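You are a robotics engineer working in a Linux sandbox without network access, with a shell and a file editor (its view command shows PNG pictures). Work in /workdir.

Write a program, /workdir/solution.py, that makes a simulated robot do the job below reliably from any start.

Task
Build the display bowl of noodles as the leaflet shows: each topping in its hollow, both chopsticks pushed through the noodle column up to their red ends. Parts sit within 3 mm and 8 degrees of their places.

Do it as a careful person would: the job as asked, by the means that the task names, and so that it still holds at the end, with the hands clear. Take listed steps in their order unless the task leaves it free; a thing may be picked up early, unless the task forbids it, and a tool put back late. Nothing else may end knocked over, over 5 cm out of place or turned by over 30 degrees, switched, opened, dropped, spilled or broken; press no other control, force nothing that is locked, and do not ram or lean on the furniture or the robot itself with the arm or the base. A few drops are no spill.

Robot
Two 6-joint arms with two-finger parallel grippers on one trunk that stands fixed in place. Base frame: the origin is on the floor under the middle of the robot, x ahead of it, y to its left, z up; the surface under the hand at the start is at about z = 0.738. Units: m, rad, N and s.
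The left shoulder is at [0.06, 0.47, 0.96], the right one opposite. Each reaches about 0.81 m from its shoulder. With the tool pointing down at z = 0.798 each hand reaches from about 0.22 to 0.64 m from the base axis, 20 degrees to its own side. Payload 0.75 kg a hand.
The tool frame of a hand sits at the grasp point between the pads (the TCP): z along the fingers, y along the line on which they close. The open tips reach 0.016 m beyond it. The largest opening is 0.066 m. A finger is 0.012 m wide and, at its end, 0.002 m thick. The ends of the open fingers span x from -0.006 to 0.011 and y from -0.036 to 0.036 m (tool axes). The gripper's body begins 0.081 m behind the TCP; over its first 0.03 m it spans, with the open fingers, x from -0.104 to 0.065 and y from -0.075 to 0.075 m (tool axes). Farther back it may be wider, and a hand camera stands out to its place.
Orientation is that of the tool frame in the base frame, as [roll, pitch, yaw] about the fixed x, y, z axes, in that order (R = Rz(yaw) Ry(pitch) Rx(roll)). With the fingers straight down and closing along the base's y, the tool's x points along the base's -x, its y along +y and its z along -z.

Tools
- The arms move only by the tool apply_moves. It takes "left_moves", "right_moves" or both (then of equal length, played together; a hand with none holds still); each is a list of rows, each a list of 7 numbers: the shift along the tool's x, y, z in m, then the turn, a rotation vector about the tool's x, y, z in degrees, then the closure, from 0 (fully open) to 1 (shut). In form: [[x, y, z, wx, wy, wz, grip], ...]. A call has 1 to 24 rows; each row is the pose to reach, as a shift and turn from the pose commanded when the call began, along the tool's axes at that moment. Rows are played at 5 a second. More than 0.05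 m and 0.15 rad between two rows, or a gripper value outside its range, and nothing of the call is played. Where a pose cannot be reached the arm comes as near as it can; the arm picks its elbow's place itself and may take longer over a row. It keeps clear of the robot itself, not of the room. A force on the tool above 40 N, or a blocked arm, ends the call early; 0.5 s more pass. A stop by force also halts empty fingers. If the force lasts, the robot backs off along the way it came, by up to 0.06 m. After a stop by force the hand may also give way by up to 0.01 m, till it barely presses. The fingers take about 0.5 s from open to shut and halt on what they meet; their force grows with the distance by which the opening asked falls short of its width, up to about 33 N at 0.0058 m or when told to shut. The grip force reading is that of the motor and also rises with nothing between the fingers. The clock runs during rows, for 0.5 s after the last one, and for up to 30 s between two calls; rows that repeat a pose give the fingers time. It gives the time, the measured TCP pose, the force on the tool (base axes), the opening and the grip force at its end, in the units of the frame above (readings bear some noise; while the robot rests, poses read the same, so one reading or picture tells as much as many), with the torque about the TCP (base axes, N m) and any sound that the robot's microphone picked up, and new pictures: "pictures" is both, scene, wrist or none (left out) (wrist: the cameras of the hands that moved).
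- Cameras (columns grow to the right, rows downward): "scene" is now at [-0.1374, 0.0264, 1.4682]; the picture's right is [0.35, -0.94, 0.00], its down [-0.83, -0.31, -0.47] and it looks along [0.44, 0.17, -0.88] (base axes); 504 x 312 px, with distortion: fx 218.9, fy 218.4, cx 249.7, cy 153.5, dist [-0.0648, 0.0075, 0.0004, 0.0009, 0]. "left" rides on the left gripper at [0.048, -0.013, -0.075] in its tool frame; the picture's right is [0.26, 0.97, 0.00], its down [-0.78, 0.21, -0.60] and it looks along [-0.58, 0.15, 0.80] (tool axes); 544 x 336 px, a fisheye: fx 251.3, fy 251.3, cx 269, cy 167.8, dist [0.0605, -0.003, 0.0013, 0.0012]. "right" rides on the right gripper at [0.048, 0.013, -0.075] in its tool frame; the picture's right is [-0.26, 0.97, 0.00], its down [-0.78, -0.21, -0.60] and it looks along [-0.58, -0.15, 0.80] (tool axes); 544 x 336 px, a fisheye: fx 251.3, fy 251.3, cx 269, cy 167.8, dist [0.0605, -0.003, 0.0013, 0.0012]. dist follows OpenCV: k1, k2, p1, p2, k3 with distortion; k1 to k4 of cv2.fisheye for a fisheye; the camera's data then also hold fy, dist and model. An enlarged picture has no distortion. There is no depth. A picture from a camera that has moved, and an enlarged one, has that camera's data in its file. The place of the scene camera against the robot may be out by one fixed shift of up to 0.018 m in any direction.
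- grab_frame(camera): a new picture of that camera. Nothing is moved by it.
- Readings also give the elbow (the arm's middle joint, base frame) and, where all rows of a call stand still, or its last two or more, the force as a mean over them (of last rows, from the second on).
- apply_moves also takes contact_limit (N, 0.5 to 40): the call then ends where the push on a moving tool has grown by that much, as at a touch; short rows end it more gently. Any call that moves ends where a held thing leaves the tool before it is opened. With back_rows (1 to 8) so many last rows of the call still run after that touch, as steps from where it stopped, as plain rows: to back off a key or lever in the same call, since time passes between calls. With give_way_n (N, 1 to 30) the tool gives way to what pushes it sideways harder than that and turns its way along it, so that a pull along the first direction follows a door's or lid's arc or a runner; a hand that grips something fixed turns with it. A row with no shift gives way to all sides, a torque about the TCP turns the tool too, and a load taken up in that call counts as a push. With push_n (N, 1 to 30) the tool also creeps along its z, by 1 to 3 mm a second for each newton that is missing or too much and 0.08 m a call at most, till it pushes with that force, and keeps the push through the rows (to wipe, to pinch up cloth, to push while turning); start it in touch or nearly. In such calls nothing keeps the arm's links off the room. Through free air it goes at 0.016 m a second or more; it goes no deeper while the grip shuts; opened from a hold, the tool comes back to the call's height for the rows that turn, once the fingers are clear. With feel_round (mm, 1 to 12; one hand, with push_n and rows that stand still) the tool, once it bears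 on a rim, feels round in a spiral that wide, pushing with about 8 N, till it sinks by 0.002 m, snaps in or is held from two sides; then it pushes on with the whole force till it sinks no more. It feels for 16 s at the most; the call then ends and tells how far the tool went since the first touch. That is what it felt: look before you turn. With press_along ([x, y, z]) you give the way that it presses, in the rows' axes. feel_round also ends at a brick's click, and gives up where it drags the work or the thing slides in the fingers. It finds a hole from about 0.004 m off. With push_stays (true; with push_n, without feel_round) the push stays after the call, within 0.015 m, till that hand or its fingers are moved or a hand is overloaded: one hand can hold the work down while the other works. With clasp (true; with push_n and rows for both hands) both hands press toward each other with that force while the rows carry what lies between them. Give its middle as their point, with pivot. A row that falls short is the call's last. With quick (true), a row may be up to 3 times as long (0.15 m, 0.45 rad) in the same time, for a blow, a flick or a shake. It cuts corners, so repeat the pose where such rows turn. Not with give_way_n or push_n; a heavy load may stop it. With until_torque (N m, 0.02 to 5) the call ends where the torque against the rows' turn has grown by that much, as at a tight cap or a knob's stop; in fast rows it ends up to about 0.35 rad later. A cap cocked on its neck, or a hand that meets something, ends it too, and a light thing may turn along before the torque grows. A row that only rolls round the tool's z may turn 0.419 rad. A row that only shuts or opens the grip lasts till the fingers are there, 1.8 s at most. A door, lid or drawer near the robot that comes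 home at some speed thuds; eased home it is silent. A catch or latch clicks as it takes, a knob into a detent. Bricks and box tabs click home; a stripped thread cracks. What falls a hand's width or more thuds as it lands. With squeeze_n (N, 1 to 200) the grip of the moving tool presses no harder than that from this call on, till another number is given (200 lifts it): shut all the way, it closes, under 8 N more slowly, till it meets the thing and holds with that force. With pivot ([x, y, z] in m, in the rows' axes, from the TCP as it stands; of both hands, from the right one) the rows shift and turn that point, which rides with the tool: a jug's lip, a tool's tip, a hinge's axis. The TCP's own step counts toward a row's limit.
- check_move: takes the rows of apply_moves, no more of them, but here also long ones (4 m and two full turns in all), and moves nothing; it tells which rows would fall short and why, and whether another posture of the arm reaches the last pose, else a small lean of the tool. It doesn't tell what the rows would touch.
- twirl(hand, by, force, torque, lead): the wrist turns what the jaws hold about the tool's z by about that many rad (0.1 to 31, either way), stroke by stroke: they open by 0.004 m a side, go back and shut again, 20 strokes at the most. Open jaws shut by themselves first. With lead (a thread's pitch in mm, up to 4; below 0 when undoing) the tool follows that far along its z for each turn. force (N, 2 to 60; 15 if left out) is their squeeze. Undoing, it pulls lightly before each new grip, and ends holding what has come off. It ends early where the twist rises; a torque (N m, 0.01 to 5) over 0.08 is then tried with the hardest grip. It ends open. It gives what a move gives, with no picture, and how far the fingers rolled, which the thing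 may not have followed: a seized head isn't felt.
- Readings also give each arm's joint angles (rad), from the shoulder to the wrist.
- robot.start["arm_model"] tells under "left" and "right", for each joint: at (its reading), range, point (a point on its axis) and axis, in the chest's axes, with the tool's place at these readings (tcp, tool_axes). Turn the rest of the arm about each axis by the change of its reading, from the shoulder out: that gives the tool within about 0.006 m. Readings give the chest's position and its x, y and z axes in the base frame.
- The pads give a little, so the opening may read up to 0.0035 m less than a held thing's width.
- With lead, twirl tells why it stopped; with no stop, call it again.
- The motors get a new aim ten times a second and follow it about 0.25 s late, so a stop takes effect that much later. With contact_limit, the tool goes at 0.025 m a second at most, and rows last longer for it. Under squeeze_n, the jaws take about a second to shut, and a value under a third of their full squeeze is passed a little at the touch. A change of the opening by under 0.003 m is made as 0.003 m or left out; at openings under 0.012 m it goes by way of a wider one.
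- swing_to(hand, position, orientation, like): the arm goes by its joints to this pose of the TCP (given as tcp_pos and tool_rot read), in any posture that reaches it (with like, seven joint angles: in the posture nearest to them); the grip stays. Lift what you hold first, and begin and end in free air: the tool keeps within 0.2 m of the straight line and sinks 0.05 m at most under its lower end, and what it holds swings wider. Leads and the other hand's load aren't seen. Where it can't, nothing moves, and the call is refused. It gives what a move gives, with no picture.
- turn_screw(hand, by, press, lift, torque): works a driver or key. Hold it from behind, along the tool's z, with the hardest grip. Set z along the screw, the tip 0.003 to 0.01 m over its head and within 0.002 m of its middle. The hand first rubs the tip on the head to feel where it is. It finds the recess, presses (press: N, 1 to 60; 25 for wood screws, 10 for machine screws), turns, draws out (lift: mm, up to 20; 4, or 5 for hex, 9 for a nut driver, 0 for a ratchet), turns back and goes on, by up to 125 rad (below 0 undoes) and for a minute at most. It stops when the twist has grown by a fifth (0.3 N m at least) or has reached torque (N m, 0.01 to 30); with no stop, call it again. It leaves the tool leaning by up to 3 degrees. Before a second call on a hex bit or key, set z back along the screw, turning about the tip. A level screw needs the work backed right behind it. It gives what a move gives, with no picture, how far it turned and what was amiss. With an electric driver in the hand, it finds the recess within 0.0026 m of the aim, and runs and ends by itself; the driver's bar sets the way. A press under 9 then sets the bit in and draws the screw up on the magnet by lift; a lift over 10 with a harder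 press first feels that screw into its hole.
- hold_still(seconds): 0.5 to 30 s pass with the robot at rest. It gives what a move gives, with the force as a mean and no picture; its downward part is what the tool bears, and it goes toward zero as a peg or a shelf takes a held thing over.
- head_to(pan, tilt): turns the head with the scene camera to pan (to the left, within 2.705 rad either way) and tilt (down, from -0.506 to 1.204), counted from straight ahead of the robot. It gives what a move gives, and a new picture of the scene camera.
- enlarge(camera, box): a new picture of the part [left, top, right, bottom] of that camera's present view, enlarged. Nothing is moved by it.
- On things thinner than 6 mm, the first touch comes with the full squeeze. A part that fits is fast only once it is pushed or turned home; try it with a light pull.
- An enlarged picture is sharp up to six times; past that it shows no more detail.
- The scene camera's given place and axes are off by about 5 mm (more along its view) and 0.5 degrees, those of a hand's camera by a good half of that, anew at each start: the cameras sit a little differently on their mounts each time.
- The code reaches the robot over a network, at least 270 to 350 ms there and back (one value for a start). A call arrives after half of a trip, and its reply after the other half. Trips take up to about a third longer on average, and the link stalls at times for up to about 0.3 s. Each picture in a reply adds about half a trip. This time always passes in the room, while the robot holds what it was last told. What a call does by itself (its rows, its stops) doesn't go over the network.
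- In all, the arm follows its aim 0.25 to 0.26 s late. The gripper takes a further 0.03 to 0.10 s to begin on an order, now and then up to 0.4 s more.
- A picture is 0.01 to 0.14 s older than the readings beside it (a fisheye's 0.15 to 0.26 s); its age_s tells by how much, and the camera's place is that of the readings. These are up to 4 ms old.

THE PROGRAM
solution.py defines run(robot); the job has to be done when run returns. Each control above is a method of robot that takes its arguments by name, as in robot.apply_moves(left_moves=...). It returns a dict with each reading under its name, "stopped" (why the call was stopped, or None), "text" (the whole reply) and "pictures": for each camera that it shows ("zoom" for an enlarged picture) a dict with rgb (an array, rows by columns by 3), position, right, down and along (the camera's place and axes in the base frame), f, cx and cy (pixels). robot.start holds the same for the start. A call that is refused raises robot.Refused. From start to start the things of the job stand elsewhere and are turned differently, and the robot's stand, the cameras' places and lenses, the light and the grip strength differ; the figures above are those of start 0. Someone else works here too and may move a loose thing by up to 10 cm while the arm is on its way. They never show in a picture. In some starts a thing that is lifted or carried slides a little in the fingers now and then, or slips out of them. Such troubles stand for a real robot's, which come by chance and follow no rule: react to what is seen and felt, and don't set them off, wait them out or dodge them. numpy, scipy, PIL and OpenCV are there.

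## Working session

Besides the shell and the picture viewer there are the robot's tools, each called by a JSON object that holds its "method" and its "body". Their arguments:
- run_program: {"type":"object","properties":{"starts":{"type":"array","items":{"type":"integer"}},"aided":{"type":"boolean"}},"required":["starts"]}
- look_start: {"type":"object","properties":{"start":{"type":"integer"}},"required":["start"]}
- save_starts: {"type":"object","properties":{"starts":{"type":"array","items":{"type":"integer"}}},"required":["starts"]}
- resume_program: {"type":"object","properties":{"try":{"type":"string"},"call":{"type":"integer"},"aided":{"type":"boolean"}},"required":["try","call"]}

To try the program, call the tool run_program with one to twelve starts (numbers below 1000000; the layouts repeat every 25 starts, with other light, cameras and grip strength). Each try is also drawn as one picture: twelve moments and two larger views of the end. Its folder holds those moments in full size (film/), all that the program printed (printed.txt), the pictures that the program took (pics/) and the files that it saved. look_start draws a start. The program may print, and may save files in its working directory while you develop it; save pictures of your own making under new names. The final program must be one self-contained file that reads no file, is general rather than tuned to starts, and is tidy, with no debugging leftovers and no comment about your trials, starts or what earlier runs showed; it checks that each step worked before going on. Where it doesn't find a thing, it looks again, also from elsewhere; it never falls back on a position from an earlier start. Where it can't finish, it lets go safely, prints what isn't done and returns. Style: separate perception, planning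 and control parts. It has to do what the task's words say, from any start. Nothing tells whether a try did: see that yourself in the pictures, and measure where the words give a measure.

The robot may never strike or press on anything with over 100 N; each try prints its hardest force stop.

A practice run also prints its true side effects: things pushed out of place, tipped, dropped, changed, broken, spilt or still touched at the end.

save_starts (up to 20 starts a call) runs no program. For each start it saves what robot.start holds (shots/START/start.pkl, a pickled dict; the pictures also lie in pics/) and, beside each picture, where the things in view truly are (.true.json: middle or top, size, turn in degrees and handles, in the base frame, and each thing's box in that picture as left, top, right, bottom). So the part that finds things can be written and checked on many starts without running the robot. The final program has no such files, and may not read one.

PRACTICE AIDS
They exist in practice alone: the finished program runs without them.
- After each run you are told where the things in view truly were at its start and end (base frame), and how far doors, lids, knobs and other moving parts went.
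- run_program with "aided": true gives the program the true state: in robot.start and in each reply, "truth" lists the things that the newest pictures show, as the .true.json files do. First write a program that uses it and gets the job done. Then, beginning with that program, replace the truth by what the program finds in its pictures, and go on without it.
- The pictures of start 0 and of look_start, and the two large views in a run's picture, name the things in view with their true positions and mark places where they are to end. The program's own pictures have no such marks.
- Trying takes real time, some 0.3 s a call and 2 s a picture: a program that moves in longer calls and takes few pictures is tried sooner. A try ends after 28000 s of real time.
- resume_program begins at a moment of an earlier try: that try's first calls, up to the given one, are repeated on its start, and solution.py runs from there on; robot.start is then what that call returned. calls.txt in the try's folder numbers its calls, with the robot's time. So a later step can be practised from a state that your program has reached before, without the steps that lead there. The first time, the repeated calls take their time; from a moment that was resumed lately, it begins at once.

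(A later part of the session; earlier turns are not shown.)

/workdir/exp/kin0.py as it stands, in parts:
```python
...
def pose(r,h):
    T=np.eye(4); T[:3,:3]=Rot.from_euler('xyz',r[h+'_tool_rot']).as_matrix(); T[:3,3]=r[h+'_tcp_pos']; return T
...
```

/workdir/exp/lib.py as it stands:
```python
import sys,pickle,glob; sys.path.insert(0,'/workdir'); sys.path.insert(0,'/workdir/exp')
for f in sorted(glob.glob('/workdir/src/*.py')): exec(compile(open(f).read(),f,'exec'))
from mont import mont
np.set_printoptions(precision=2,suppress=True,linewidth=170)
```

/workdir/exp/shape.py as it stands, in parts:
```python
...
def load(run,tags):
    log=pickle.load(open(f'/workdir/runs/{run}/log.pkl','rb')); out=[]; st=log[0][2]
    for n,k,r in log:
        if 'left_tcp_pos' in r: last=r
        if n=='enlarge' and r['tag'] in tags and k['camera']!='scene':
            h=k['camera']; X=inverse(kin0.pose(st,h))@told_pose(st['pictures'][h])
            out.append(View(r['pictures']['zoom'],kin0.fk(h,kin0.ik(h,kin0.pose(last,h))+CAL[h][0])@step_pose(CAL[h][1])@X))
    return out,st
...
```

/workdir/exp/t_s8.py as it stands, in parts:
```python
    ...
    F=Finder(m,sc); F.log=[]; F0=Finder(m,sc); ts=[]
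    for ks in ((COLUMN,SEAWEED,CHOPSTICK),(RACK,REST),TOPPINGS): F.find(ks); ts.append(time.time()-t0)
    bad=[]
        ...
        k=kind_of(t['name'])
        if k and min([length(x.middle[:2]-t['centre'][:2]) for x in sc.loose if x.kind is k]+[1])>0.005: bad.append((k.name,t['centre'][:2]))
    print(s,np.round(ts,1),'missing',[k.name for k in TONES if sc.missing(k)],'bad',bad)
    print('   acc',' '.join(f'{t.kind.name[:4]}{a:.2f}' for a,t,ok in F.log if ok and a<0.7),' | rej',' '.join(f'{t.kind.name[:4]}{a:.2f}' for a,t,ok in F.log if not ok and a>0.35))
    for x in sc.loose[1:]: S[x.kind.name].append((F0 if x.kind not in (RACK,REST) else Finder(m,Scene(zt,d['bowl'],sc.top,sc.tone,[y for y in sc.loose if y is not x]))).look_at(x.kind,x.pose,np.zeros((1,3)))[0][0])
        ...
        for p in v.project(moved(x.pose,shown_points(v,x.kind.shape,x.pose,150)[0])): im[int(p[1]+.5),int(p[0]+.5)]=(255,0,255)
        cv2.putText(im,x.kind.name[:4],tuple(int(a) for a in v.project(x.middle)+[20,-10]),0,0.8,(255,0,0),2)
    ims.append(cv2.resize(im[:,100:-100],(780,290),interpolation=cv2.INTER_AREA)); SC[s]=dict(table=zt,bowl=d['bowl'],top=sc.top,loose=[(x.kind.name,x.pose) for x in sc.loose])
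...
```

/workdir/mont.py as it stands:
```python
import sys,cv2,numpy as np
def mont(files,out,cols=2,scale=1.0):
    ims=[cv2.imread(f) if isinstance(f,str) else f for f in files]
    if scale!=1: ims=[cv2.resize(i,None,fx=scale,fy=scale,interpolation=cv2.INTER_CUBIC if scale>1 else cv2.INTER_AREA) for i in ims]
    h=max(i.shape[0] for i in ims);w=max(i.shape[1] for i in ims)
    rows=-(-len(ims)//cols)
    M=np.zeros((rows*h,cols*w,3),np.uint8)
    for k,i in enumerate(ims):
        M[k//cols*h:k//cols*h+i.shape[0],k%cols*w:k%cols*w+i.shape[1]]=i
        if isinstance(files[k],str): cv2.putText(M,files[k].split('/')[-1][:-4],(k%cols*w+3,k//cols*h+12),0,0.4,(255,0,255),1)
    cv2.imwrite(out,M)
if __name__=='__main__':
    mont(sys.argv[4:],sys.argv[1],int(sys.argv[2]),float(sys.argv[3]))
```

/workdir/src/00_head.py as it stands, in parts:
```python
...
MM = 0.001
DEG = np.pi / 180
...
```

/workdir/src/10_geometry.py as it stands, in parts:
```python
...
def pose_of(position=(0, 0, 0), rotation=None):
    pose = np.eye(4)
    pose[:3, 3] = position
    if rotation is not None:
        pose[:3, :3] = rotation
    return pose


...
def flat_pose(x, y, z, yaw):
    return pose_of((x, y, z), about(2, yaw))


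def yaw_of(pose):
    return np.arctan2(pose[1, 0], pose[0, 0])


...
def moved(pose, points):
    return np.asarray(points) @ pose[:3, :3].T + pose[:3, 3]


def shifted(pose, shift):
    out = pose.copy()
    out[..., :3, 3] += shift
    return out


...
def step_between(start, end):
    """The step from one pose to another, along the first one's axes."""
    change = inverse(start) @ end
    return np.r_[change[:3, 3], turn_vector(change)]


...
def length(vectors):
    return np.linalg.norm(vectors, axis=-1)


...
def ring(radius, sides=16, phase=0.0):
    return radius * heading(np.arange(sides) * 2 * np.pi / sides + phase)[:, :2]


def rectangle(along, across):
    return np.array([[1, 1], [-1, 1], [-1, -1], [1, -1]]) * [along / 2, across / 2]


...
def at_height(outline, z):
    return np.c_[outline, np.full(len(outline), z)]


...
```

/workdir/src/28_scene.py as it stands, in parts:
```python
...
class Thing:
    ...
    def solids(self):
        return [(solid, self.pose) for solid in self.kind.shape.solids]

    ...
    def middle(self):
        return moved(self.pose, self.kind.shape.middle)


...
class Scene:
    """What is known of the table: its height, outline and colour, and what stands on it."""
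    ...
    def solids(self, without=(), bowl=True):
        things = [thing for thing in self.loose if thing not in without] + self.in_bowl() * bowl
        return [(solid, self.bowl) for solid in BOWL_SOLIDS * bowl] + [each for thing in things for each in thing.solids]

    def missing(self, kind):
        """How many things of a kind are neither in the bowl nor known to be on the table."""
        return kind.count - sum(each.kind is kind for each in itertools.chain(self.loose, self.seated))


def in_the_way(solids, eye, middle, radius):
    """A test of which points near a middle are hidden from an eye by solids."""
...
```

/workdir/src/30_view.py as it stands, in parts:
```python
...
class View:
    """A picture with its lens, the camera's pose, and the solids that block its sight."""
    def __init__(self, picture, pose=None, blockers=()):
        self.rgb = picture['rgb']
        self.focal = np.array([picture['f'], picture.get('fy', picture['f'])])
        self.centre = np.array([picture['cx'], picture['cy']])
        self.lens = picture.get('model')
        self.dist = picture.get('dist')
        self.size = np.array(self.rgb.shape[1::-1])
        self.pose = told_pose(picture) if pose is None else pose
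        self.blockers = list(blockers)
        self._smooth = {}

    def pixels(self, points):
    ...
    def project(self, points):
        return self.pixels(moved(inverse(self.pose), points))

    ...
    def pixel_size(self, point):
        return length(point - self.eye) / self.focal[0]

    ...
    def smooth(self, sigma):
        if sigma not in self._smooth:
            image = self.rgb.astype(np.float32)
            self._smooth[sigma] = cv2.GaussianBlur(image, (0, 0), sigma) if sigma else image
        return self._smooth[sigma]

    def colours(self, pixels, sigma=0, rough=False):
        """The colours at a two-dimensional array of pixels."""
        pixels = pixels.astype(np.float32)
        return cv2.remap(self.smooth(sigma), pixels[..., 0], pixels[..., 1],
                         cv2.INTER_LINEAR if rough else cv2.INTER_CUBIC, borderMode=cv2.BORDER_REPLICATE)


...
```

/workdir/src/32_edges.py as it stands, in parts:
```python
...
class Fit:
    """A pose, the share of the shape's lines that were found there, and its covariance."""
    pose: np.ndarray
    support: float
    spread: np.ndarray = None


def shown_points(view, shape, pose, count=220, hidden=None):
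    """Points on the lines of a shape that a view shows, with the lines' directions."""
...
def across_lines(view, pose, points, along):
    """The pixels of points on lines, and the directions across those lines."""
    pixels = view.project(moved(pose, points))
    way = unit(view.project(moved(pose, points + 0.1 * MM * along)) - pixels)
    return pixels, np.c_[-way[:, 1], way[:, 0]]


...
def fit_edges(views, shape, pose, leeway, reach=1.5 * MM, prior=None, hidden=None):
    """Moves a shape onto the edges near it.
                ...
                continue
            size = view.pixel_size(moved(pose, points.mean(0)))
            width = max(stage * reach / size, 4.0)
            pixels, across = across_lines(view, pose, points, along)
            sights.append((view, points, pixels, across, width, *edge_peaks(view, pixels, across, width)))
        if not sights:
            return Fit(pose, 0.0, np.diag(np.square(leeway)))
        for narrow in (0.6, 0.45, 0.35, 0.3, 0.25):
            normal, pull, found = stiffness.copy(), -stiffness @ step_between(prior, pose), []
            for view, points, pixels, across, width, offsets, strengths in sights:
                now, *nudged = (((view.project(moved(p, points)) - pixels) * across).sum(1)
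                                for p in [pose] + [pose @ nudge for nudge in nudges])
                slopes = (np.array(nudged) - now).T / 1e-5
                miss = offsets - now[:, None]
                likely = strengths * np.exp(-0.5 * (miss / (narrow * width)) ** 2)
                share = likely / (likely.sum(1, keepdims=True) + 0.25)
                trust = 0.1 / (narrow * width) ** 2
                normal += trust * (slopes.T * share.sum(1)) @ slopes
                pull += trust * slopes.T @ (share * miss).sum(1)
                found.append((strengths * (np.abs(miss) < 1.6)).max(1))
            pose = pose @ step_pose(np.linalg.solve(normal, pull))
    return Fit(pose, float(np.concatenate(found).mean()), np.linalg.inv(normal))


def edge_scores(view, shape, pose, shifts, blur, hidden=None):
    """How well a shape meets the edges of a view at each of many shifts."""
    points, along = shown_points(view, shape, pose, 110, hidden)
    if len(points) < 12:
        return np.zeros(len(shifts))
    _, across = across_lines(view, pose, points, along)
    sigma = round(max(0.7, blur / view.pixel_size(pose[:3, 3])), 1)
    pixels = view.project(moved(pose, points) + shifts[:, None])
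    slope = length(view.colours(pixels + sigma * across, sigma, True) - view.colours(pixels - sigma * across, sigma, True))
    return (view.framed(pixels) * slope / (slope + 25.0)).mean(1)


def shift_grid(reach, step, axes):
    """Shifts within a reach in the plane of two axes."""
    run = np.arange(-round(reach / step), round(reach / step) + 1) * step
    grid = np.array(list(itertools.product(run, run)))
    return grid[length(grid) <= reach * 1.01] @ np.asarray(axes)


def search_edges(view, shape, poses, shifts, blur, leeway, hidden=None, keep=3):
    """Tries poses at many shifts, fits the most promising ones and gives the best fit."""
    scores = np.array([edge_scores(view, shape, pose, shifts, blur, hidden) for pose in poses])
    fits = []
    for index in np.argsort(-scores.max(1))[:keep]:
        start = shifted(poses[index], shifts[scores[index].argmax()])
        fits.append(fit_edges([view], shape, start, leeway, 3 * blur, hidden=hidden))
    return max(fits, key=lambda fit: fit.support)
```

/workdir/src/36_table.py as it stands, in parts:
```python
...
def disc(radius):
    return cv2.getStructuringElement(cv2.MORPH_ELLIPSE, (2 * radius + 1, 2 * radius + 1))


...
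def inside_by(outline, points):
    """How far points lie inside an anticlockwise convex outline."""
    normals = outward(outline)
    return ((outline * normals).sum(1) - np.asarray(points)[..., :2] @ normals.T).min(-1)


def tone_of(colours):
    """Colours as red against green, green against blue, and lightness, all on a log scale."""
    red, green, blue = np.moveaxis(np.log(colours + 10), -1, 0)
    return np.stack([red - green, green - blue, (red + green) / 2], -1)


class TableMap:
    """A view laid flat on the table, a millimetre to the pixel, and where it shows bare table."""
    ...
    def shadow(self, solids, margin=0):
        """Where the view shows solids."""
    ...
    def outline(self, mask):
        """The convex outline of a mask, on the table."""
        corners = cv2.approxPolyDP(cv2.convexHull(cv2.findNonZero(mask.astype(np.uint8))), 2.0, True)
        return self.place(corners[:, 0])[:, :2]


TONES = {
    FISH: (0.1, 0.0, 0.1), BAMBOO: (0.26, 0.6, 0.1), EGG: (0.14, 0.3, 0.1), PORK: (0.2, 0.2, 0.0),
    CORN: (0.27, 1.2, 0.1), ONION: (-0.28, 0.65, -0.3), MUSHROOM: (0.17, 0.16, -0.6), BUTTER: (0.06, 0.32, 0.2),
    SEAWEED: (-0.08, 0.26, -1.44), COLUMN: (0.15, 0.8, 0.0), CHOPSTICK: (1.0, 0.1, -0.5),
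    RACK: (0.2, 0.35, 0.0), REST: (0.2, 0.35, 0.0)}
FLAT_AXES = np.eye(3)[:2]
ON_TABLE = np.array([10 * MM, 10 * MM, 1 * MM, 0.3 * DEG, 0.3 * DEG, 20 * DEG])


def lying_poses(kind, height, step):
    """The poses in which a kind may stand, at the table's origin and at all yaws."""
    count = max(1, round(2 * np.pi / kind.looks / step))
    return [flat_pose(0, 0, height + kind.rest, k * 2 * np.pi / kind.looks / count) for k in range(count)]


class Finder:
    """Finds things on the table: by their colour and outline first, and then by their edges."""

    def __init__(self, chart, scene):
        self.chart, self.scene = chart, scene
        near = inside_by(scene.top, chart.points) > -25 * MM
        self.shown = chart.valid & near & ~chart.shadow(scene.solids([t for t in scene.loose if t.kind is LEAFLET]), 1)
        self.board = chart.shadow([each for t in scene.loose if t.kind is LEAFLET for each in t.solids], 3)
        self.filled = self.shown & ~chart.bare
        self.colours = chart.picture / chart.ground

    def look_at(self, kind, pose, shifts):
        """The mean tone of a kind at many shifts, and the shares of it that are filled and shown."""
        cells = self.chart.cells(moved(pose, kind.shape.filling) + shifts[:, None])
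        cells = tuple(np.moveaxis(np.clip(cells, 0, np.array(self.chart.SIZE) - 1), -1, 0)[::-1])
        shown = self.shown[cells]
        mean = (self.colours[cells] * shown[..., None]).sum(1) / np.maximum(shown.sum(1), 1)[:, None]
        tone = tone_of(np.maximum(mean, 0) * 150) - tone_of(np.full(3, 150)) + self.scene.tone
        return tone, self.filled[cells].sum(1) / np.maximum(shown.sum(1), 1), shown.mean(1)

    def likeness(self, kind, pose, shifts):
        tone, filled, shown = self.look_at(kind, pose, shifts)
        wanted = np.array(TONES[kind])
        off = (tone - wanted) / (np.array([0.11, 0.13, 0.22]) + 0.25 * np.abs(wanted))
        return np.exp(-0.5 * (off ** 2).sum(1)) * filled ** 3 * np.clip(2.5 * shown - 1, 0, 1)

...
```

```bash
cd /workdir && python - <<'E'
p='/workdir/src/30_view.py'; s=open(p).read()
s=s.replace("""        self._smooth = {}
""","""        self._smooth, self._edges = {}, {}
""")
s=s.replace('''    def colours(self, pixels''','''    def edge_field(self, sigma):
        """For each pixel, the doubled angle across an edge as a vector that is long where it is clear."""
        if sigma not in self._edges:
            light = np.log(np.maximum(self.smooth(round(0.7 * sigma, 1)), 0) + 20)
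            x, y = (cv2.Sobel(light, -1, *way) * sigma / 4 for way in ((1, 0), (0, 1)))
            terms = [each @ np.ones(3, np.float32) for each in (x * x - y * y, 2 * x * y, x * x + y * y)]
            terms = cv2.GaussianBlur(np.dstack(terms), (0, 0), 0.6 * sigma)
            self._edges[sigma] = terms[..., :2] / (terms[..., 2:] + 0.06 ** 2)
        return self._edges[sigma]

    def colours(self, pixels''')
open(p,'w').write(s)
p='/workdir/src/32_edges.py'; s=open(p).read()
a=s.index('def edge_scores'); b=s.index('def shift_grid')
s=s[:a]+'''def edge_scores(view, shape, pose, shifts, blur, hidden=None):
    """How well, up to 1, a shape's lines run along the edges of a view at each of many shifts."""
    points, along = shown_points(view, shape, pose, 110, hidden)
    if len(points) < 12:
        return np.zeros(len(shifts))
    _, (x, y) = np.moveaxis(across_lines(view, pose, points, along), -1, 1)
    sigma = 1.4 ** max(0, round(np.log(blur / view.pixel_size(pose[:3, 3])) / np.log(1.4)))
    pixels = view.project(moved(pose, points) + shifts[:, None]).astype(np.float32)
    edges = cv2.remap(view.edge_field(sigma), pixels, None, cv2.INTER_LINEAR)
    return (edges[..., 0] @ (x * x - y * y) + edges[..., 1] @ (2 * x * y)) / len(points)


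def agreement(view, shape, pose, hidden=None):
    return float(edge_scores(view, shape, pose, np.zeros((1, 3)), 0.25 * MM, hidden)[0])


'''+s[b:]
s=s.replace("""        fits.append(fit_edges([view], shape, start, leeway, 3 * blur, hidden=hidden))
""","""        fits.append(fit_edges([view], shape, start, leeway, 3 * blur, hidden=hidden))
""")
s=s.replace("""            normal, pull, found = stiffness.copy(), -stiffness @ step_between(prior, pose), []""","""            normal, pull = stiffness.copy(), -stiffness @ step_between(prior, pose)""")
s=s.replace("""                found.append((strengths * (np.abs(miss) < 1.6)).max(1))
""","")
s=s.replace("""    return Fit(pose, float(np.concatenate(found).mean()), np.linalg.inv(normal))""","""    support = np.mean([agreement(view, shape, pose, hidden) for view, *_ in sights])
    return Fit(pose, support, np.linalg.inv(normal))""")
s=s.replace('''"""A pose, the share of the shape's lines that were found there, and its covariance."""''','''"""A pose, how well the picture bears it out, and its covariance."""''')
open(p,'w').write(s)
p='/workdir/src/36_table.py'; s=open(p).read()
a=s.index('TONES = {')
s=s[:a]+'''TONES = {
    FISH: (0.09, 0.0, 0.1), BAMBOO: (0.28, 0.58, 0.08), EGG: (0.13, 0.27, 0.1), PORK: (0.15, 0.15, 0.02),
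    CORN: (0.27, 1.1, 0.05), ONION: (-0.26, 0.6, -0.28), MUSHROOM: (0.17, 0.14, -0.52), BUTTER: (0.08, 0.3, 0.22),
    SEAWEED: (0.0, 0.26, -1.1), COLUMN: (0.16, 0.72, 0.05), CHOPSTICK: (1.0, 0.1, -0.5),
    RACK: (0.17, 0.27, 0.07), REST: (0.2, 0.25, 0.05)}
FLAT_AXES = np.eye(3)[:2]
ON_TABLE = np.array([10 * MM, 10 * MM, 1 * MM, 0.3 * DEG, 0.3 * DEG, 20 * DEG])


def lying_poses(kind, height, step):
    """The poses in which a kind may stand, at the table's origin, with its rim moved by a step."""
    count = max(2, round(2 * np.pi / kind.looks * kind.radius / step))
    return [flat_pose(0, 0, height + kind.rest, k * 2 * np.pi / kind.looks / count) for k in range(count)]


class Finder:
    """Finds things on the table: by their colour and outline first, and then by their edges."""

    def __init__(self, chart, scene):
        self.chart, self.scene = chart, scene
        board = [thing for thing in scene.loose if thing.kind is LEAFLET]
        self.shown = chart.valid & (inside_by(scene.top, chart.points) > -25 * MM) & ~chart.shadow(scene.solids(board), 1)
        self.behind = chart.shadow([each for thing in board for each in thing.solids], 3)
        self.colours = np.maximum(chart.picture / chart.ground, 0)
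        tone = tone_of(150 * self.colours) - tone_of(np.full(3, 150))
        shade = (length(tone[..., :2]) < 0.06) & (tone[..., 2] > -0.7) & (tone[..., 2] < 0.03)
        self.filled = cv2.morphologyEx((~chart.bare & ~shade).astype(np.uint8), cv2.MORPH_CLOSE, disc(2)) > 0
        self.filled &= self.shown

    def look_at(self, kind, pose, shifts):
        """The mean tone of a kind at many shifts, and the shares of it that are filled and shown."""
        cells = self.chart.cells(moved(pose, kind.shape.filling) + shifts[:, None])
        cells = np.clip(cells, 0, np.array(self.chart.SIZE) - 1) @ [1, self.chart.SIZE[0]]
        shown = self.shown.ravel()[cells]
        count = np.maximum(shown.sum(1), 1)
        mean = np.einsum('sn,snk->sk', shown.astype(np.float32), self.colours.reshape(-1, 3)[cells]) / count[:, None]
        tone = tone_of(150 * mean) - tone_of(np.full(3, 150)) + self.scene.tone
        return tone, self.filled.ravel()[cells].sum(1) / count, shown.mean(1)

    def likeness(self, kind, pose, shifts):
        tone, filled, shown = self.look_at(kind, pose, shifts)
        wanted = np.array(TONES[kind])
        off = (tone - wanted) / (np.array([0.12, 0.13, 0.22]) + 0.3 * np.abs(wanted))
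        return np.exp(-0.5 * (off ** 2).sum(1)) * filled ** 3 * np.clip(2.5 * shown - 0.9, 0, 1)

    def candidates(self, kind, count):
        """The best fits, with their scores, near the spots that look most like a kind."""
        stride = int(np.clip(kind.radius / MM / 4, 3, 8))
        spots = self.chart.points[::stride, ::stride][(self.filled & ~self.behind)[::stride, ::stride]]
        if not len(spots):
            return []
        eye = self.chart.view.eye
        poses = lying_poses(kind, self.scene.table, 9 * MM + kind.radius / 10)
        middles = [moved(pose, kind.shape.middle * [1, 1, 0.6]) for pose in poses]
        shifts = [eye + (spots - eye) * (eye[2] - at[2]) / (eye[2] - self.scene.table) - at for at in middles]
        scores = np.array([self.likeness(kind, *each) for each in zip(poses, shifts)])
        found = []
        while len(found) < count and scores.max() > 0.12:
            best, spot = np.unravel_index(scores.argmax(), scores.shape)
            near = length(spots - spots[spot]) < np.clip(1.2 * kind.radius, 20 * MM, 35 * MM)
            likely = np.flatnonzero(scores[:, near].max(1) > 0.6 * scores[best, spot])
            starts = [shifted(poses[k], np.average(shifts[k][near], 0, scores[k, near] ** 4)) for k in likely]
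            found.append(self.refined(kind, starts))
            scores[:, near] = 0
        return found

    def refined(self, kind, starts):
        view, shape = self.chart.view, kind.shape
        hidden = in_the_way(self.scene.solids(), view.eye, moved(starts[0], shape.middle), shape.radius + 30 * MM)
        if kind.radius > 50 * MM:
            starts = [start @ pose_of(shape.middle) @ flat_pose(0, 0, 0, yaw * DEG) @ pose_of(-shape.middle)
                      for start in starts for yaw in (-4, 0, 4)]
        shifts = shift_grid(6 * MM + 0.25 * min(shape.radius, 50 * MM), 1.5 * MM, FLAT_AXES)
        fit = search_edges(view, shape, starts, shifts, 1.2 * MM, ON_TABLE, hidden, 2)
        own = [(solid, fit.pose) for solid in shape.solids]
        around = self.chart.shadow(own, 7) & ~self.chart.shadow(own, 3) & self.shown
        clear = 1 - self.filled[around].mean() if around.any() else 0.0
        score = fit.support * self.likeness(kind, fit.pose, np.zeros((1, 3)))[0] ** 0.2 * (0.6 + 0.4 * clear)
        return score, Thing(kind, fit.pose)

    def find(self, kinds):
        """Adds the missing things of these kinds to the scene, the surest first."""
        found = [each for kind in kinds if self.scene.missing(kind) > 0
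                 for each in self.candidates(kind, self.scene.missing(kind) + 3)]
        for score, thing in sorted(found, key=lambda pair: -pair[0]):
            self.log.append((score, thing, False))
            if score > 0.35 and self.scene.missing(thing.kind) > 0 and self.filled[self.chart.shadow(thing.solids)].mean() > 0.4:
                self.log[-1] = (score, thing, True)
                self.scene.loose.append(thing)
                self.shown &= ~self.chart.shadow(thing.solids, 1)
                self.filled &= self.shown
'''
open(p,'w').write(s)
E
sed -i 's/if ok and a<0.7/if ok and a<0.6/; s/if not ok and a>0.35/if not ok and a>0.3/' exp/t_s8.py; python exp/t_s8.py
```

```text
0 [2.3 3.5 5.7] missing ['butter cube'] bad [('butter cube', [0.213, -0.284])]
   acc seaw0.59 seaw0.59 chop0.58 fish0.59 fish0.58  | rej nood0.67 seaw0.59 nood0.57 chop0.44 chop0.37 chop0.31 seaw0.31 chop0.52 seaw0.45 seaw0.36 pork0.64 egg 0.54 pork0.45 bamb0.34
2 [2.2 3.4 6.1] missing ['chopstick', 'seaweed rack'] bad []
   acc seaw0.55 chop0.50 seaw0.42 chop0.47 mush0.59 fish0.57 fish0.56  | rej nood0.65 seaw0.55 nood0.50 nood0.48 chop0.33 seaw0.32 swee0.59 egg 0.51 bamb0.37
3 [2.3 3.7 6.2] missing ['butter cube'] bad [('pork slice', [0.403, 0.542]), ('fish cake', [0.328, 0.422]), ('butter cube', [0.377, -0.257])]
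   acc seaw0.58 chop0.55 seaw0.54  | rej nood0.61 nood0.55 seaw0.53 chop0.50 seaw0.41 chop0.37 chop0.33 seaw0.42 seaw0.39 egg 0.58 pork0.56 egg 0.56 pork0.55 swee0.39 swee0.38 swee0.37 fish0.35 bamb0.33
4 [2.3 4.1 6.5] missing ['butter cube'] bad [('butter cube', [0.416, -0.444])]
   acc chop0.49  | rej nood0.65 chop0.46 chop0.40 chop0.51 seaw0.39 pork0.53 pork0.49 bamb0.46 swee0.44 bamb0.35 butt0.32 butt0.32
5 [2.1 3.2 5.6] missing ['bamboo shoot', 'butter cube', 'seaweed rack'] bad [('butter cube', [0.281, -0.401]), ('bamboo shoot', [0.223, -0.214])]
   acc seaw0.56 seaw0.55 nood0.47 chop0.40 chop0.39 bamb0.56  | rej nood0.46 chop0.39 seaw0.45 seaw0.43 swee0.74 pork0.58 egg 0.50 pork0.40 swee0.38 bamb0.34 butt0.32 bamb0.32 butt0.31
8 [2.1 3.7 5.9] missing [] bad []
   acc chop0.59  | rej nood0.80 chop0.67 nood0.48 chop0.38 chop0.31 seaw0.42 seaw0.38 egg 0.56 egg 0.56 egg 0.54 pork0.49 bamb0.43 swee0.41 pork0.39
11 [2.1 3.6 6.3] missing ['egg half', 'butter cube', 'chopstick', 'seaweed rack'] bad [('egg half', [0.591, 0.073]), ('butter cube', [0.494, -0.411])]
   acc seaw0.57 seaw0.56 chop0.47  | rej nood0.72 seaw0.43 seaw0.38 egg 0.62 spri0.61 egg 0.60 egg 0.59 swee0.33 bamb0.32
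13 [2.1 3.3 5.6] missing ['butter cube'] bad [('butter cube', [0.704, -0.42])]
   acc seaw0.59 chop0.55 chop0.54 fish0.59 bamb0.38  | rej chop0.41 nood0.36 chop0.35 seaw0.34 chop0.31 spri0.73 pork0.56 bamb0.49 swee0.45 butt0.35 butt0.35 bamb0.32
15 [2.1 3.3 5.6] missing ['butter cube', 'chopstick'] bad [('butter cube', [0.461, -0.357])]
   acc chop0.36 chop0.48 fish0.56  | rej seaw0.60 seaw0.52 chop0.36 chop0.32 nood0.31 seaw0.44 chop0.40 seaw0.34 bamb0.46 bamb0.44 swee0.37 bamb0.34 fish0.32
16 [2.2 3.6 6.1] missing ['egg half', 'butter cube', 'chopstick', 'seaweed rack'] bad [('egg half', [0.291, 0.075]), ('butter cube', [0.314, -0.39])]
   acc seaw0.58 chop0.45  | rej nood0.77 nood0.40 nood0.32 fish0.60 egg 0.58 swee0.47 swee0.46 pork0.41 bamb0.37 bamb0.35
17 [2.2 3.3 5.5] missing [] bad []
   acc chop0.60 seaw0.59 chop0.50 swee0.54  | rej nood0.64 chop0.51 nood0.34 chop0.33 seaw0.37 chop0.33 seaw0.32 pork0.57 pork0.56 bamb0.50 bamb0.49 swee0.48 swee0.43 bamb0.30
18 [2.3 3.5 6.2] missing ['butter cube', 'seaweed rack'] bad [('butter cube', [0.451, -0.197])]
   acc seaw0.58 seaw0.57 chop0.55 chop0.53 mush0.57  | rej nood0.75 seaw0.57 chop0.56 nood0.46 nood0.37 chop0.36 chop0.32 chop0.47 seaw0.44 pork0.53 egg 0.52 egg 0.51 swee0.50 swee0.44 bamb0.40 bamb0.36 bamb0.31
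noodle column   12 [ 0.17  0.7  -0.02] [0.07 0.12 0.11]
chopstick       18 [ 1.02  0.11 -0.48] [0.15 0.17 0.08]
seaweed sheet   24 [ 0.    0.26 -1.13] [0.08 0.08 0.11]
seaweed rack    7 [0.16 0.25 0.09] [0.07 0.03 0.05]
chopstick rest  12 [0.24 0.33 0.05] [0.09 0.09 0.08]
pork slice      36 [ 0.15  0.15 -0.07] [0.05 0.06 0.1 ]
egg half        22 [0.09 0.28 0.09] [0.06 0.05 0.08]
bamboo shoot    23 [0.25 0.62 0.05] [0.08 0.12 0.09]
spring onion    12 [-0.35  0.66 -0.29] [0.09 0.14 0.08]
sweetcorn       12 [0.27 1.45 0.04] [0.08 0.43 0.09]
mushroom        12 [ 0.14  0.15 -0.47] [0.06 0.07 0.06]
fish cake       24 [0.08 0.02 0.13] [0.04 0.03 0.1 ]
butter cube     3 [0.08 0.27 0.29] [0.03 0.08 0.06]
```

```bash
cd /workdir && python - <<'E'
p='/workdir/src/36_table.py'; s=open(p).read()
s=s.replace("""            found.append(self.refined(kind, starts))
            scores[:, near] = 0
""","""            found.append(self.refined(kind, starts))
            covered = self.chart.shadow(found[-1][1].solids, 6)[::stride, ::stride][chosen]
            scores[:, near | covered] = 0
""")
s=s.replace("""        spots = self.chart.points[::stride, ::stride][(self.filled & ~self.behind)[::stride, ::stride]]
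""","""        chosen = (self.filled & ~self.behind)[::stride, ::stride]
        spots = self.chart.points[::stride, ::stride][chosen]
""")
a=s.index('    def find(self, kinds):')
s=s[:a]+'''    def find(self):
        """Adds the missing things to the scene: the tall and the large first, and the surest first."""
        holders, standing = (RACK, REST), (COLUMN, SEAWEED, CHOPSTICK)
        for kinds, least in ((standing, 0.45), (holders, 0.35), (TOPPINGS, 0.55), (KINDS, 0.45), (KINDS + holders, 0.36)):
            found = [each for kind in kinds if self.scene.missing(kind) > 0
                     for each in self.candidates(kind, self.scene.missing(kind) + 2)]
            for score, thing in sorted(found, key=lambda pair: -pair[0]):
                self.log.append((score, thing, False))
                shadow = self.chart.shadow(thing.solids)
                if score > least and self.scene.missing(thing.kind) > 0 and self.filled[shadow].mean() > 0.3:
                    self.log[-1] = (score, thing, True)
                    self.scene.loose.append(thing)
                    self.shown &= ~self.chart.shadow(thing.solids, 1)
                    self.filled &= self.shown
'''
s=s.replace("CORN: (0.27, 1.1, 0.05), ONION: (-0.26, 0.6, -0.28)","CORN: (0.27, 1.4, 0.04), ONION: (-0.33, 0.65, -0.28)").replace("PORK: (0.15, 0.15, 0.02)","PORK: (0.15, 0.15, -0.06)").replace("REST: (0.2, 0.25, 0.05)","REST: (0.23, 0.32, 0.05)").replace("BUTTER: (0.08, 0.3, 0.22)","BUTTER: (0.06, 0.3, 0.26)").replace("EGG: (0.13, 0.27, 0.1)","EGG: (0.1, 0.28, 0.1)")
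open(p,'w').write(s)
p='/workdir/exp/t_s8.py'; s=open(p).read()
s=s.replace("for ks in ((COLUMN,SEAWEED,CHOPSTICK),(RACK,REST),TOPPINGS): F.find(ks); ts.append(time.time()-t0)","F.find(); ts.append(time.time()-t0)")
s=s.replace("""        if k and min([length(x.middle[:2]-t['centre'][:2]) for x in sc.loose if x.kind is k]+[1])>0.005: bad.append((k.name,t['centre'][:2]))""","""        e=min([length(x.middle[:2]-t['centre'][:2]) for x in sc.loose if x.kind is k]+[1])
        if k and e>0.005: bad.append((k.name,t['centre'][:2],round(e*1e3)))""")
s=s.replace("t.kind.name[:4]","t.kind.name[:4]+t.kind.name[-2:]").replace("x.kind.name[:4]","x.kind.name[:4]+x.kind.name[-2:]").replace("if not ok and a>0.3","if not ok and a>0.3 and sc.missing(t.kind)").replace("ok and a<0.6","ok and a<0.55")
open(p,'w').write(s)
E
python exp/t_s8.py | head -24
```

```text
0 [5.3] missing ['butter cube'] bad [('butter cube', [0.213, -0.284], 1000)]
   acc   | rej 
2 [5.8] missing [] bad []
   acc chopck0.50 chopck0.45 seawet0.44  | rej 
3 [6.1] missing ['butter cube'] bad [('pork slice', [0.403, 0.542], 7), ('fish cake', [0.328, 0.422], 5), ('butter cube', [0.377, -0.257], 1000)]
   acc seawet0.53 chopck0.45  | rej 
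4 [6.4] missing ['butter cube'] bad [('butter cube', [0.416, -0.444], 1000)]
   acc chopck0.49 chopst0.51  | rej 
5 [6.2] missing ['bamboo shoot', 'butter cube', 'chopstick'] bad [('butter cube', [0.281, -0.401], 1000), ('bamboo shoot', [0.223, -0.214], 113)]
   acc seawet0.55 noodmn0.46 seawck0.46 chopst0.36  | rej chopck0.40 chopck0.39 bambot0.34 bambot0.32 buttbe0.30 bambot0.32 bambot0.31 bambot0.32 bambot0.31
8 [5.4] missing [] bad []
   acc   | rej 
11 [7.4] missing ['egg half', 'chopstick'] bad [('egg half', [0.591, 0.073], 562), ('butter cube', [0.494, -0.411], 629)]
   acc chopst0.51  | rej egg lf0.61 egg lf0.59 egg lf0.59
13 [5.9] missing [] bad []
   acc chopst0.55 buttbe0.54 bambot0.38  | rej 
15 [6.] missing ['butter cube', 'chopstick'] bad [('butter cube', [0.461, -0.357], 1000)]
   acc chopst0.43  | rej chopck0.36 chopck0.32
16 [7.3] missing ['egg half', 'chopstick', 'seaweed rack'] bad [('egg half', [0.291, 0.075], 114)]
   acc chopst0.51  | rej egg lf0.57
17 [5.6] missing ['pork slice'] bad [('pork slice', [0.483, 0.469], 179), ('pork slice', [0.263, 0.477], 107)]
   acc chopck0.50 sweern0.50  | rej porkce0.55 porkce0.53
18 [6.3] missing ['butter cube', 'seaweed rack'] bad [('butter cube', [0.451, -0.197], 1000)]
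   acc chopck0.55 noodmn0.49  | rej seawck0.44
```

```bash
cd /workdir && cat > exp/t_s10.py <<'E'
exec(open('/workdir/exp/lib.py').read())
M=pickle.load(open('exp/mos.pkl','rb')); SC=pickle.load(open('exp/scenes.pkl','rb')); ims=[]; K={k.name:k for k in list(TONES)+[LEAFLET]}
for s in (4,16,17,18):
    d=M[s]; v=View(d['pic'],d['pose']); zt=d['bowl'][2,3]-SURFACE_HEIGHT; m=TableMap(v,zt,rectangle(0.3,0.7)+[0.47,d['bowl'][1,3]])
    sc=Scene(zt,d['bowl'],m.outline(m.bare),m.tone,[Thing(K[n],p) for n,p in SC[s]['loose'][:1]]); F=Finder(m,sc)
    im=m.picture.copy(); im[~F.filled]*=0.3; im=np.ascontiguousarray(im.clip(0,255).astype(np.uint8)[...,::-1])
    for n,p in SC[s]['loose'][1:]:
        for h in K[n].shape.solids: cv2.polylines(im,[cv2.convexHull(m.cells(moved(p,h.corners)))],True,(255,0,255),1)
    ims.append(cv2.resize(np.ascontiguousarray(im.transpose(1,0,2)[::-1,::-1][80:,100:-100]),None,fx=0.63,fy=0.63,interpolation=cv2.INTER_AREA))
    for t in d['truth']:
        if 'butter' in t['name']:
            T=flat_pose(*t['centre'][:2],zt,t['yaw']*DEG); print(s,F.look_at(BUTTER,T,np.zeros((1,3))),F.refined(BUTTER,[T])[0],[(round(a,2),x.middle[:2]) for a,x in F.candidates(BUTTER,6)])
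mont(ims,'pics/a.png',2,1)
E
python exp/t_s10.py
```

```text
4 (array([[0.06, 0.38, 0.31]]), array([0.98]), array([1.])) 0.716970801696253 [(np.float64(0.3), array([0.3 , 0.19])), (np.float64(0.11), array([0.81, 0.72])), (np.float64(0.13), array([0.76, 0.72])), (np.float64(0.23), array([0.64, 0.3 ])), (np.float64(0.1), array([0.79, 0.72])), (np.float64(0.1), array([0.57, 0.71]))]
16 (array([[0.14, 0.42, 0.25]]), array([1.]), array([1.])) 0.6844359868049245 [(np.float64(0.23), array([0.35, 0.16])), (np.float64(0.19), array([0.37, 0.17])), (np.float64(0.23), array([0.29, 0.07])), (np.float64(0.7), array([ 0.31, -0.39])), (np.float64(0.11), array([0.3 , 0.08])), (np.float64(0.22), array([0.23, 0.6 ]))]
17 (array([[0.08, 0.2 , 0.13]]), array([1.]), array([1.])) 0.6383445126146894 [(np.float64(0.64), array([ 0.58, -0.08])), (np.float64(0.23), array([0.41, 0.36])), (np.float64(0.16), array([0.67, 0.33])), (np.float64(0.19), array([0.41, 0.35])), (np.float64(0.25), array([0.24, 0.08])), (np.float64(0.21), array([ 0.57, -0.22]))]
18 (array([[0.01, 0.56, 0.09]]), array([1.]), array([1.])) 0.579371737760677 [(np.float64(0.17), array([ 0.32, -0.1 ])), (np.float64(0.11), array([0.83, 0.6 ])), (np.float64(0.13), array([0.79, 0.6 ])), (np.float64(0.14), array([0.85, 0.6 ])), (np.float64(0.1), array([0.75, 0.6 ])), (np.float64(0.15), array([0.71, 0.61]))]
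```

View /workdir/pics/a.png

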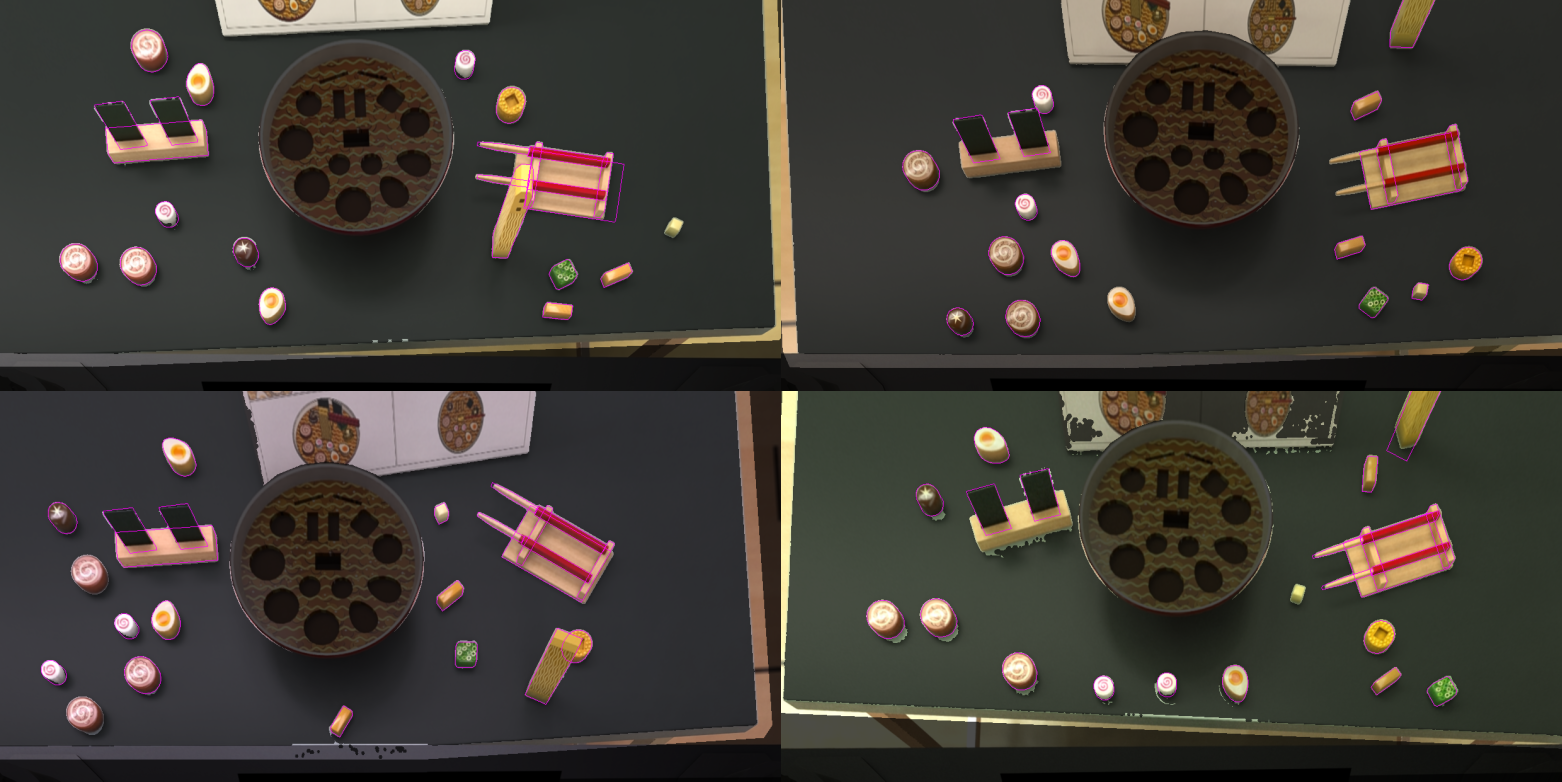

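```bash
cd /workdir && cat > exp/t_s11.py <<'E'
exec(open('/workdir/exp/lib.py').read())
M=pickle.load(open('exp/mos.pkl','rb')); SC=pickle.load(open('exp/scenes.pkl','rb')); ims=[]; K={k.name:k for k in list(TONES)+[LEAFLET]}
for s,k in ((16,EGG),(17,PORK),(0,PORK)):
    d=M[s]; v=View(d['pic'],d['pose']); zt=d['bowl'][2,3]-SURFACE_HEIGHT; m=TableMap(v,zt,rectangle(0.3,0.7)+[0.47,d['bowl'][1,3]])
    sc=Scene(zt,d['bowl'],m.outline(m.bare),m.tone,[Thing(K[n],p) for n,p in SC[s]['loose'][:1]]); F=Finder(m,sc)
    for t in d['truth']:
        if k.name in t['name']:
            T=flat_pose(*t['centre'][:2],zt,t['yaw']*DEG); sh=shift_grid(.006,.001,FLAT_AXES)
            print(s,t['centre'],t['yaw'],F.likeness(k,T,np.zeros((1,3))),np.array([edge_scores(v,k.shape,T@flat_pose(0,0,0,a*DEG),sh,1.2*MM).max() for a in range(0,360,20)]))
    print([(round(a,2),x.middle[:2]*1000,round(yaw_of(x.pose)/DEG)) for a,x in F.candidates(k,5)])
E
python exp/t_s11.py
```

```text
16 [0.291, 0.075, 0.754] -142.0 [0.73] [0.86 0.73 0.58 0.51 0.51 0.52 0.56 0.62 0.67 0.68 0.61 0.52 0.44 0.42 0.51 0.59 0.68 0.76]
16 [0.363, 0.163, 0.754] -142.0 [0.8] [0.85 0.72 0.57 0.51 0.49 0.49 0.54 0.63 0.69 0.7  0.64 0.53 0.46 0.44 0.49 0.59 0.68 0.78]
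[(np.float64(0.81), array([362.44, 163.97]), -143), (np.float64(0.57), array([272.84, 234.36]), -50), (np.float64(0.15), array([242.48, 600.11]), -48), (np.float64(0.06), array([292.49, 613.34]), -28), (np.float64(0.54), array([367.7 , 258.82]), 105)]
17 [0.325, 0.387, 0.747] 66.0 [0.68] [0.86 0.85 0.83 0.81 0.79 0.76 0.77 0.73 0.73 0.72 0.72 0.72 0.74 0.75 0.76 0.78 0.82 0.83]
17 [0.483, 0.469, 0.747] 115.0 [0.61] [0.85 0.85 0.82 0.8  0.78 0.76 0.74 0.71 0.69 0.7  0.68 0.7  0.73 0.75 0.76 0.78 0.79 0.82]
17 [0.263, 0.477, 0.747] -5.0 [0.59] [0.86 0.86 0.84 0.79 0.75 0.73 0.71 0.69 0.7  0.72 0.71 0.71 0.71 0.72 0.74 0.76 0.78 0.83]
[(np.float64(0.55), array([408.09, 349.07]), 178), (np.float64(0.14), array([525.55, 355.64]), -148), (np.float64(0.16), array([529.44, 293.6 ]), -152), (np.float64(0.1), array([ 778.51, -556.9 ]), 9), (np.float64(0.04), array([ 522.69, -571.96]), 81)]
0 [0.301, 0.304, 0.746] -176.0 [0.8] [0.87 0.87 0.85 0.82 0.78 0.77 0.76 0.74 0.72 0.7  0.7  0.7  0.7  0.72 0.73 0.75 0.8  0.85]
0 [0.43, 0.375, 0.746] -58.0 [0.74] [0.85 0.85 0.85 0.83 0.8  0.78 0.77 0.73 0.73 0.73 0.72 0.75 0.76 0.77 0.77 0.8  0.82 0.84]
0 [0.285, 0.459, 0.746] -4.0 [0.69] [0.84 0.84 0.81 0.81 0.77 0.75 0.75 0.72 0.72 0.72 0.71 0.72 0.71 0.73 0.73 0.77 0.78 0.82]
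[(np.float64(0.15), array([528.08, 357.79]), -153), (np.float64(0.79), array([432.25, 375.91]), -50), (np.float64(0.13), array([513.88, 405.8 ]), 176), (np.float64(0.83), array([301.52, 305.8 ]), -177), (np.float64(0.77), array([287.31, 461.42]), 2)]
```

```bash
cd /workdir && python - <<'E'
p='/workdir/src/36_table.py'; s=open(p).read()
a=s.index('    def look_at'); b=s.index('    def candidates')
s=s[:a]+'''    def cells(self, points, shifts):
        cells = self.chart.cells(points + shifts[:, None])
        return np.clip(cells, 0, np.array(self.chart.SIZE) - 1) @ [1, self.chart.SIZE[0]]

    def look_at(self, kind, pose, shifts):
        """The mean tone of a kind at many shifts, and the shares of it that are filled and shown."""
        cells = self.cells(moved(pose, kind.shape.filling), shifts)
        shown = self.shown.ravel()[cells]
        count = np.maximum(shown.sum(1), 1)
        mean = np.einsum('sn,snk->sk', shown.astype(np.float32), self.colours.reshape(-1, 3)[cells]) / count[:, None]
        tone = tone_of(150 * mean) - tone_of(np.full(3, 150)) + self.scene.tone
        return tone, self.filled.ravel()[cells].sum(1) / count, shown.mean(1)

    def likeness(self, kind, pose, shifts):
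        """How well a kind's colour and outline suit the picture at many shifts."""
        tone, filled, shown = self.look_at(kind, pose, shifts)
        wanted = np.array(TONES[kind])
        off = (tone - wanted) / (np.array([0.12, 0.13, 0.22]) + 0.3 * np.abs(wanted))
        around = moved(pose, kind.shape.middle + at_height(ring(kind.shape.radius + 7 * MM), 0))
        crowded = self.filled.ravel()[self.cells(around, shifts)].mean(1) * (kind in TOPPINGS)
        return np.exp(-0.5 * (off ** 2).sum(1)) * filled ** 3 * np.clip(2.5 * shown - 0.9, 0, 1) * (1 - 0.9 * crowded)

'''+s[b:]
s=s.replace("""        self.shown = chart.valid & (inside_by(scene.top, chart.points) > -25 * MM) & ~chart.shadow(scene.solids(board), 1)
        self.behind = chart.shadow([each for thing in board for each in thing.solids], 3)
""","""        self.shown = chart.valid & ~chart.shadow(scene.solids(board), 1)
        self.behind = chart.shadow([each for thing in board for each in thing.solids], 3)
        self.behind |= inside_by(scene.top, chart.points) < 0
""")
s=s.replace("self.scene.missing(kind) + 2)]","self.scene.missing(kind) + 4)]").replace("scores.max() > 0.12","scores.max() > 0.1")
open(p,'w').write(s)
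E
python exp/t_s8.py | head -24
```

```text
0 [6.1] missing ['butter cube'] bad [('butter cube', [0.213, -0.284], 1000)]
   acc   | rej buttbe0.33
2 [6.1] missing [] bad []
   acc chopck0.50 chopck0.45 seawet0.44  | rej 
3 [5.9] missing [] bad [('pork slice', [0.403, 0.542], 7), ('fish cake', [0.328, 0.422], 5)]
   acc seawet0.53 chopck0.45  | rej 
4 [6.2] missing [] bad []
   acc chopck0.49 chopst0.51  | rej 
5 [5.4] missing ['bamboo shoot', 'chopstick'] bad [('bamboo shoot', [0.223, -0.214], 113)]
   acc seawet0.55 noodmn0.46 chopst0.36 bambot0.53  | rej chopck0.40 chopck0.39 bambot0.53 bambot0.30
8 [5.8] missing [] bad []
   acc   | rej 
11 [5.8] missing ['egg half', 'chopstick'] bad [('egg half', [0.591, 0.073], 562)]
   acc chopst0.51  | rej egg lf0.58 egg lf0.58 egg lf0.57 egg lf0.33
13 [6.1] missing [] bad []
   acc chopst0.55 buttbe0.53 bambot0.37  | rej 
15 [5.8] missing ['butter cube', 'chopstick'] bad [('butter cube', [0.461, -0.357], 1000)]
   acc chopst0.43  | rej chopck0.36 chopck0.36 chopck0.32 chopck0.31
16 [5.2] missing ['chopstick'] bad []
   acc chopst0.51  | rej 
17 [4.8] missing [] bad []
   acc chopck0.50 sweern0.50  | rej 
18 [5.2] missing [] bad []
   acc chopck0.55 noodmn0.49  | rej 
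```

```bash
cd /workdir && cat > exp/t_s12.py <<'E'
exec(open('/workdir/exp/lib.py').read())
M=pickle.load(open('exp/mos.pkl','rb')); SC=pickle.load(open('exp/scenes.pkl','rb')); ims=[]; K={k.name:k for k in list(TONES)+[LEAFLET]}
for s in M:
    d=M[s]; v=View(d['pic'],d['pose']); zt=d['bowl'][2,3]-SURFACE_HEIGHT; im=np.ascontiguousarray(cv2.resize(v.rgb[...,::-1],None,fx=1.3,fy=1.3))
    for n,p in SC[s]['loose'][1:]:
        if K[n] in (CHOPSTICK,REST,COLUMN):
            for q in v.project(moved(p,shown_points(v,K[n].shape,p,400)[0]))*1.3+0.65: im[int(q[1]),int(q[0])]=(255,255,0) if K[n] is CHOPSTICK else (255,0,255)
    c=[p for n,p in SC[s]['loose'] if n=='chopstick'][0]; u=(v.project(moved(c,[.02,0,0]))*1.3).astype(int); ims.append(np.pad(im,((200,200),(200,200),(0,0)))[u[1]+50:u[1]+380,u[0]+10:u[0]+400])
mont(ims,'pics/a.png',4,1)
E
python exp/t_s12.py
```

```text
Traceback (most recent call last):
  File "/workdir/exp/t_s12.py", line 8, in <module>
    c=[p for n,p in SC[s]['loose'] if n=='chopstick'][0]; u=(v.project(moved(c,[.02,0,0]))*1.3).astype(int); ims.append(np.pad(im,((200,200),(200,200),(0,0)))[u[1]+50:u[1]+380,u[0]+10:u[0]+400])
      ~~~~~~~~~~~~~~~~~~~~~~~~~~~~~~~~~~~~~~~~~~~~~~~^^^
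IndexError: list index out of range
```

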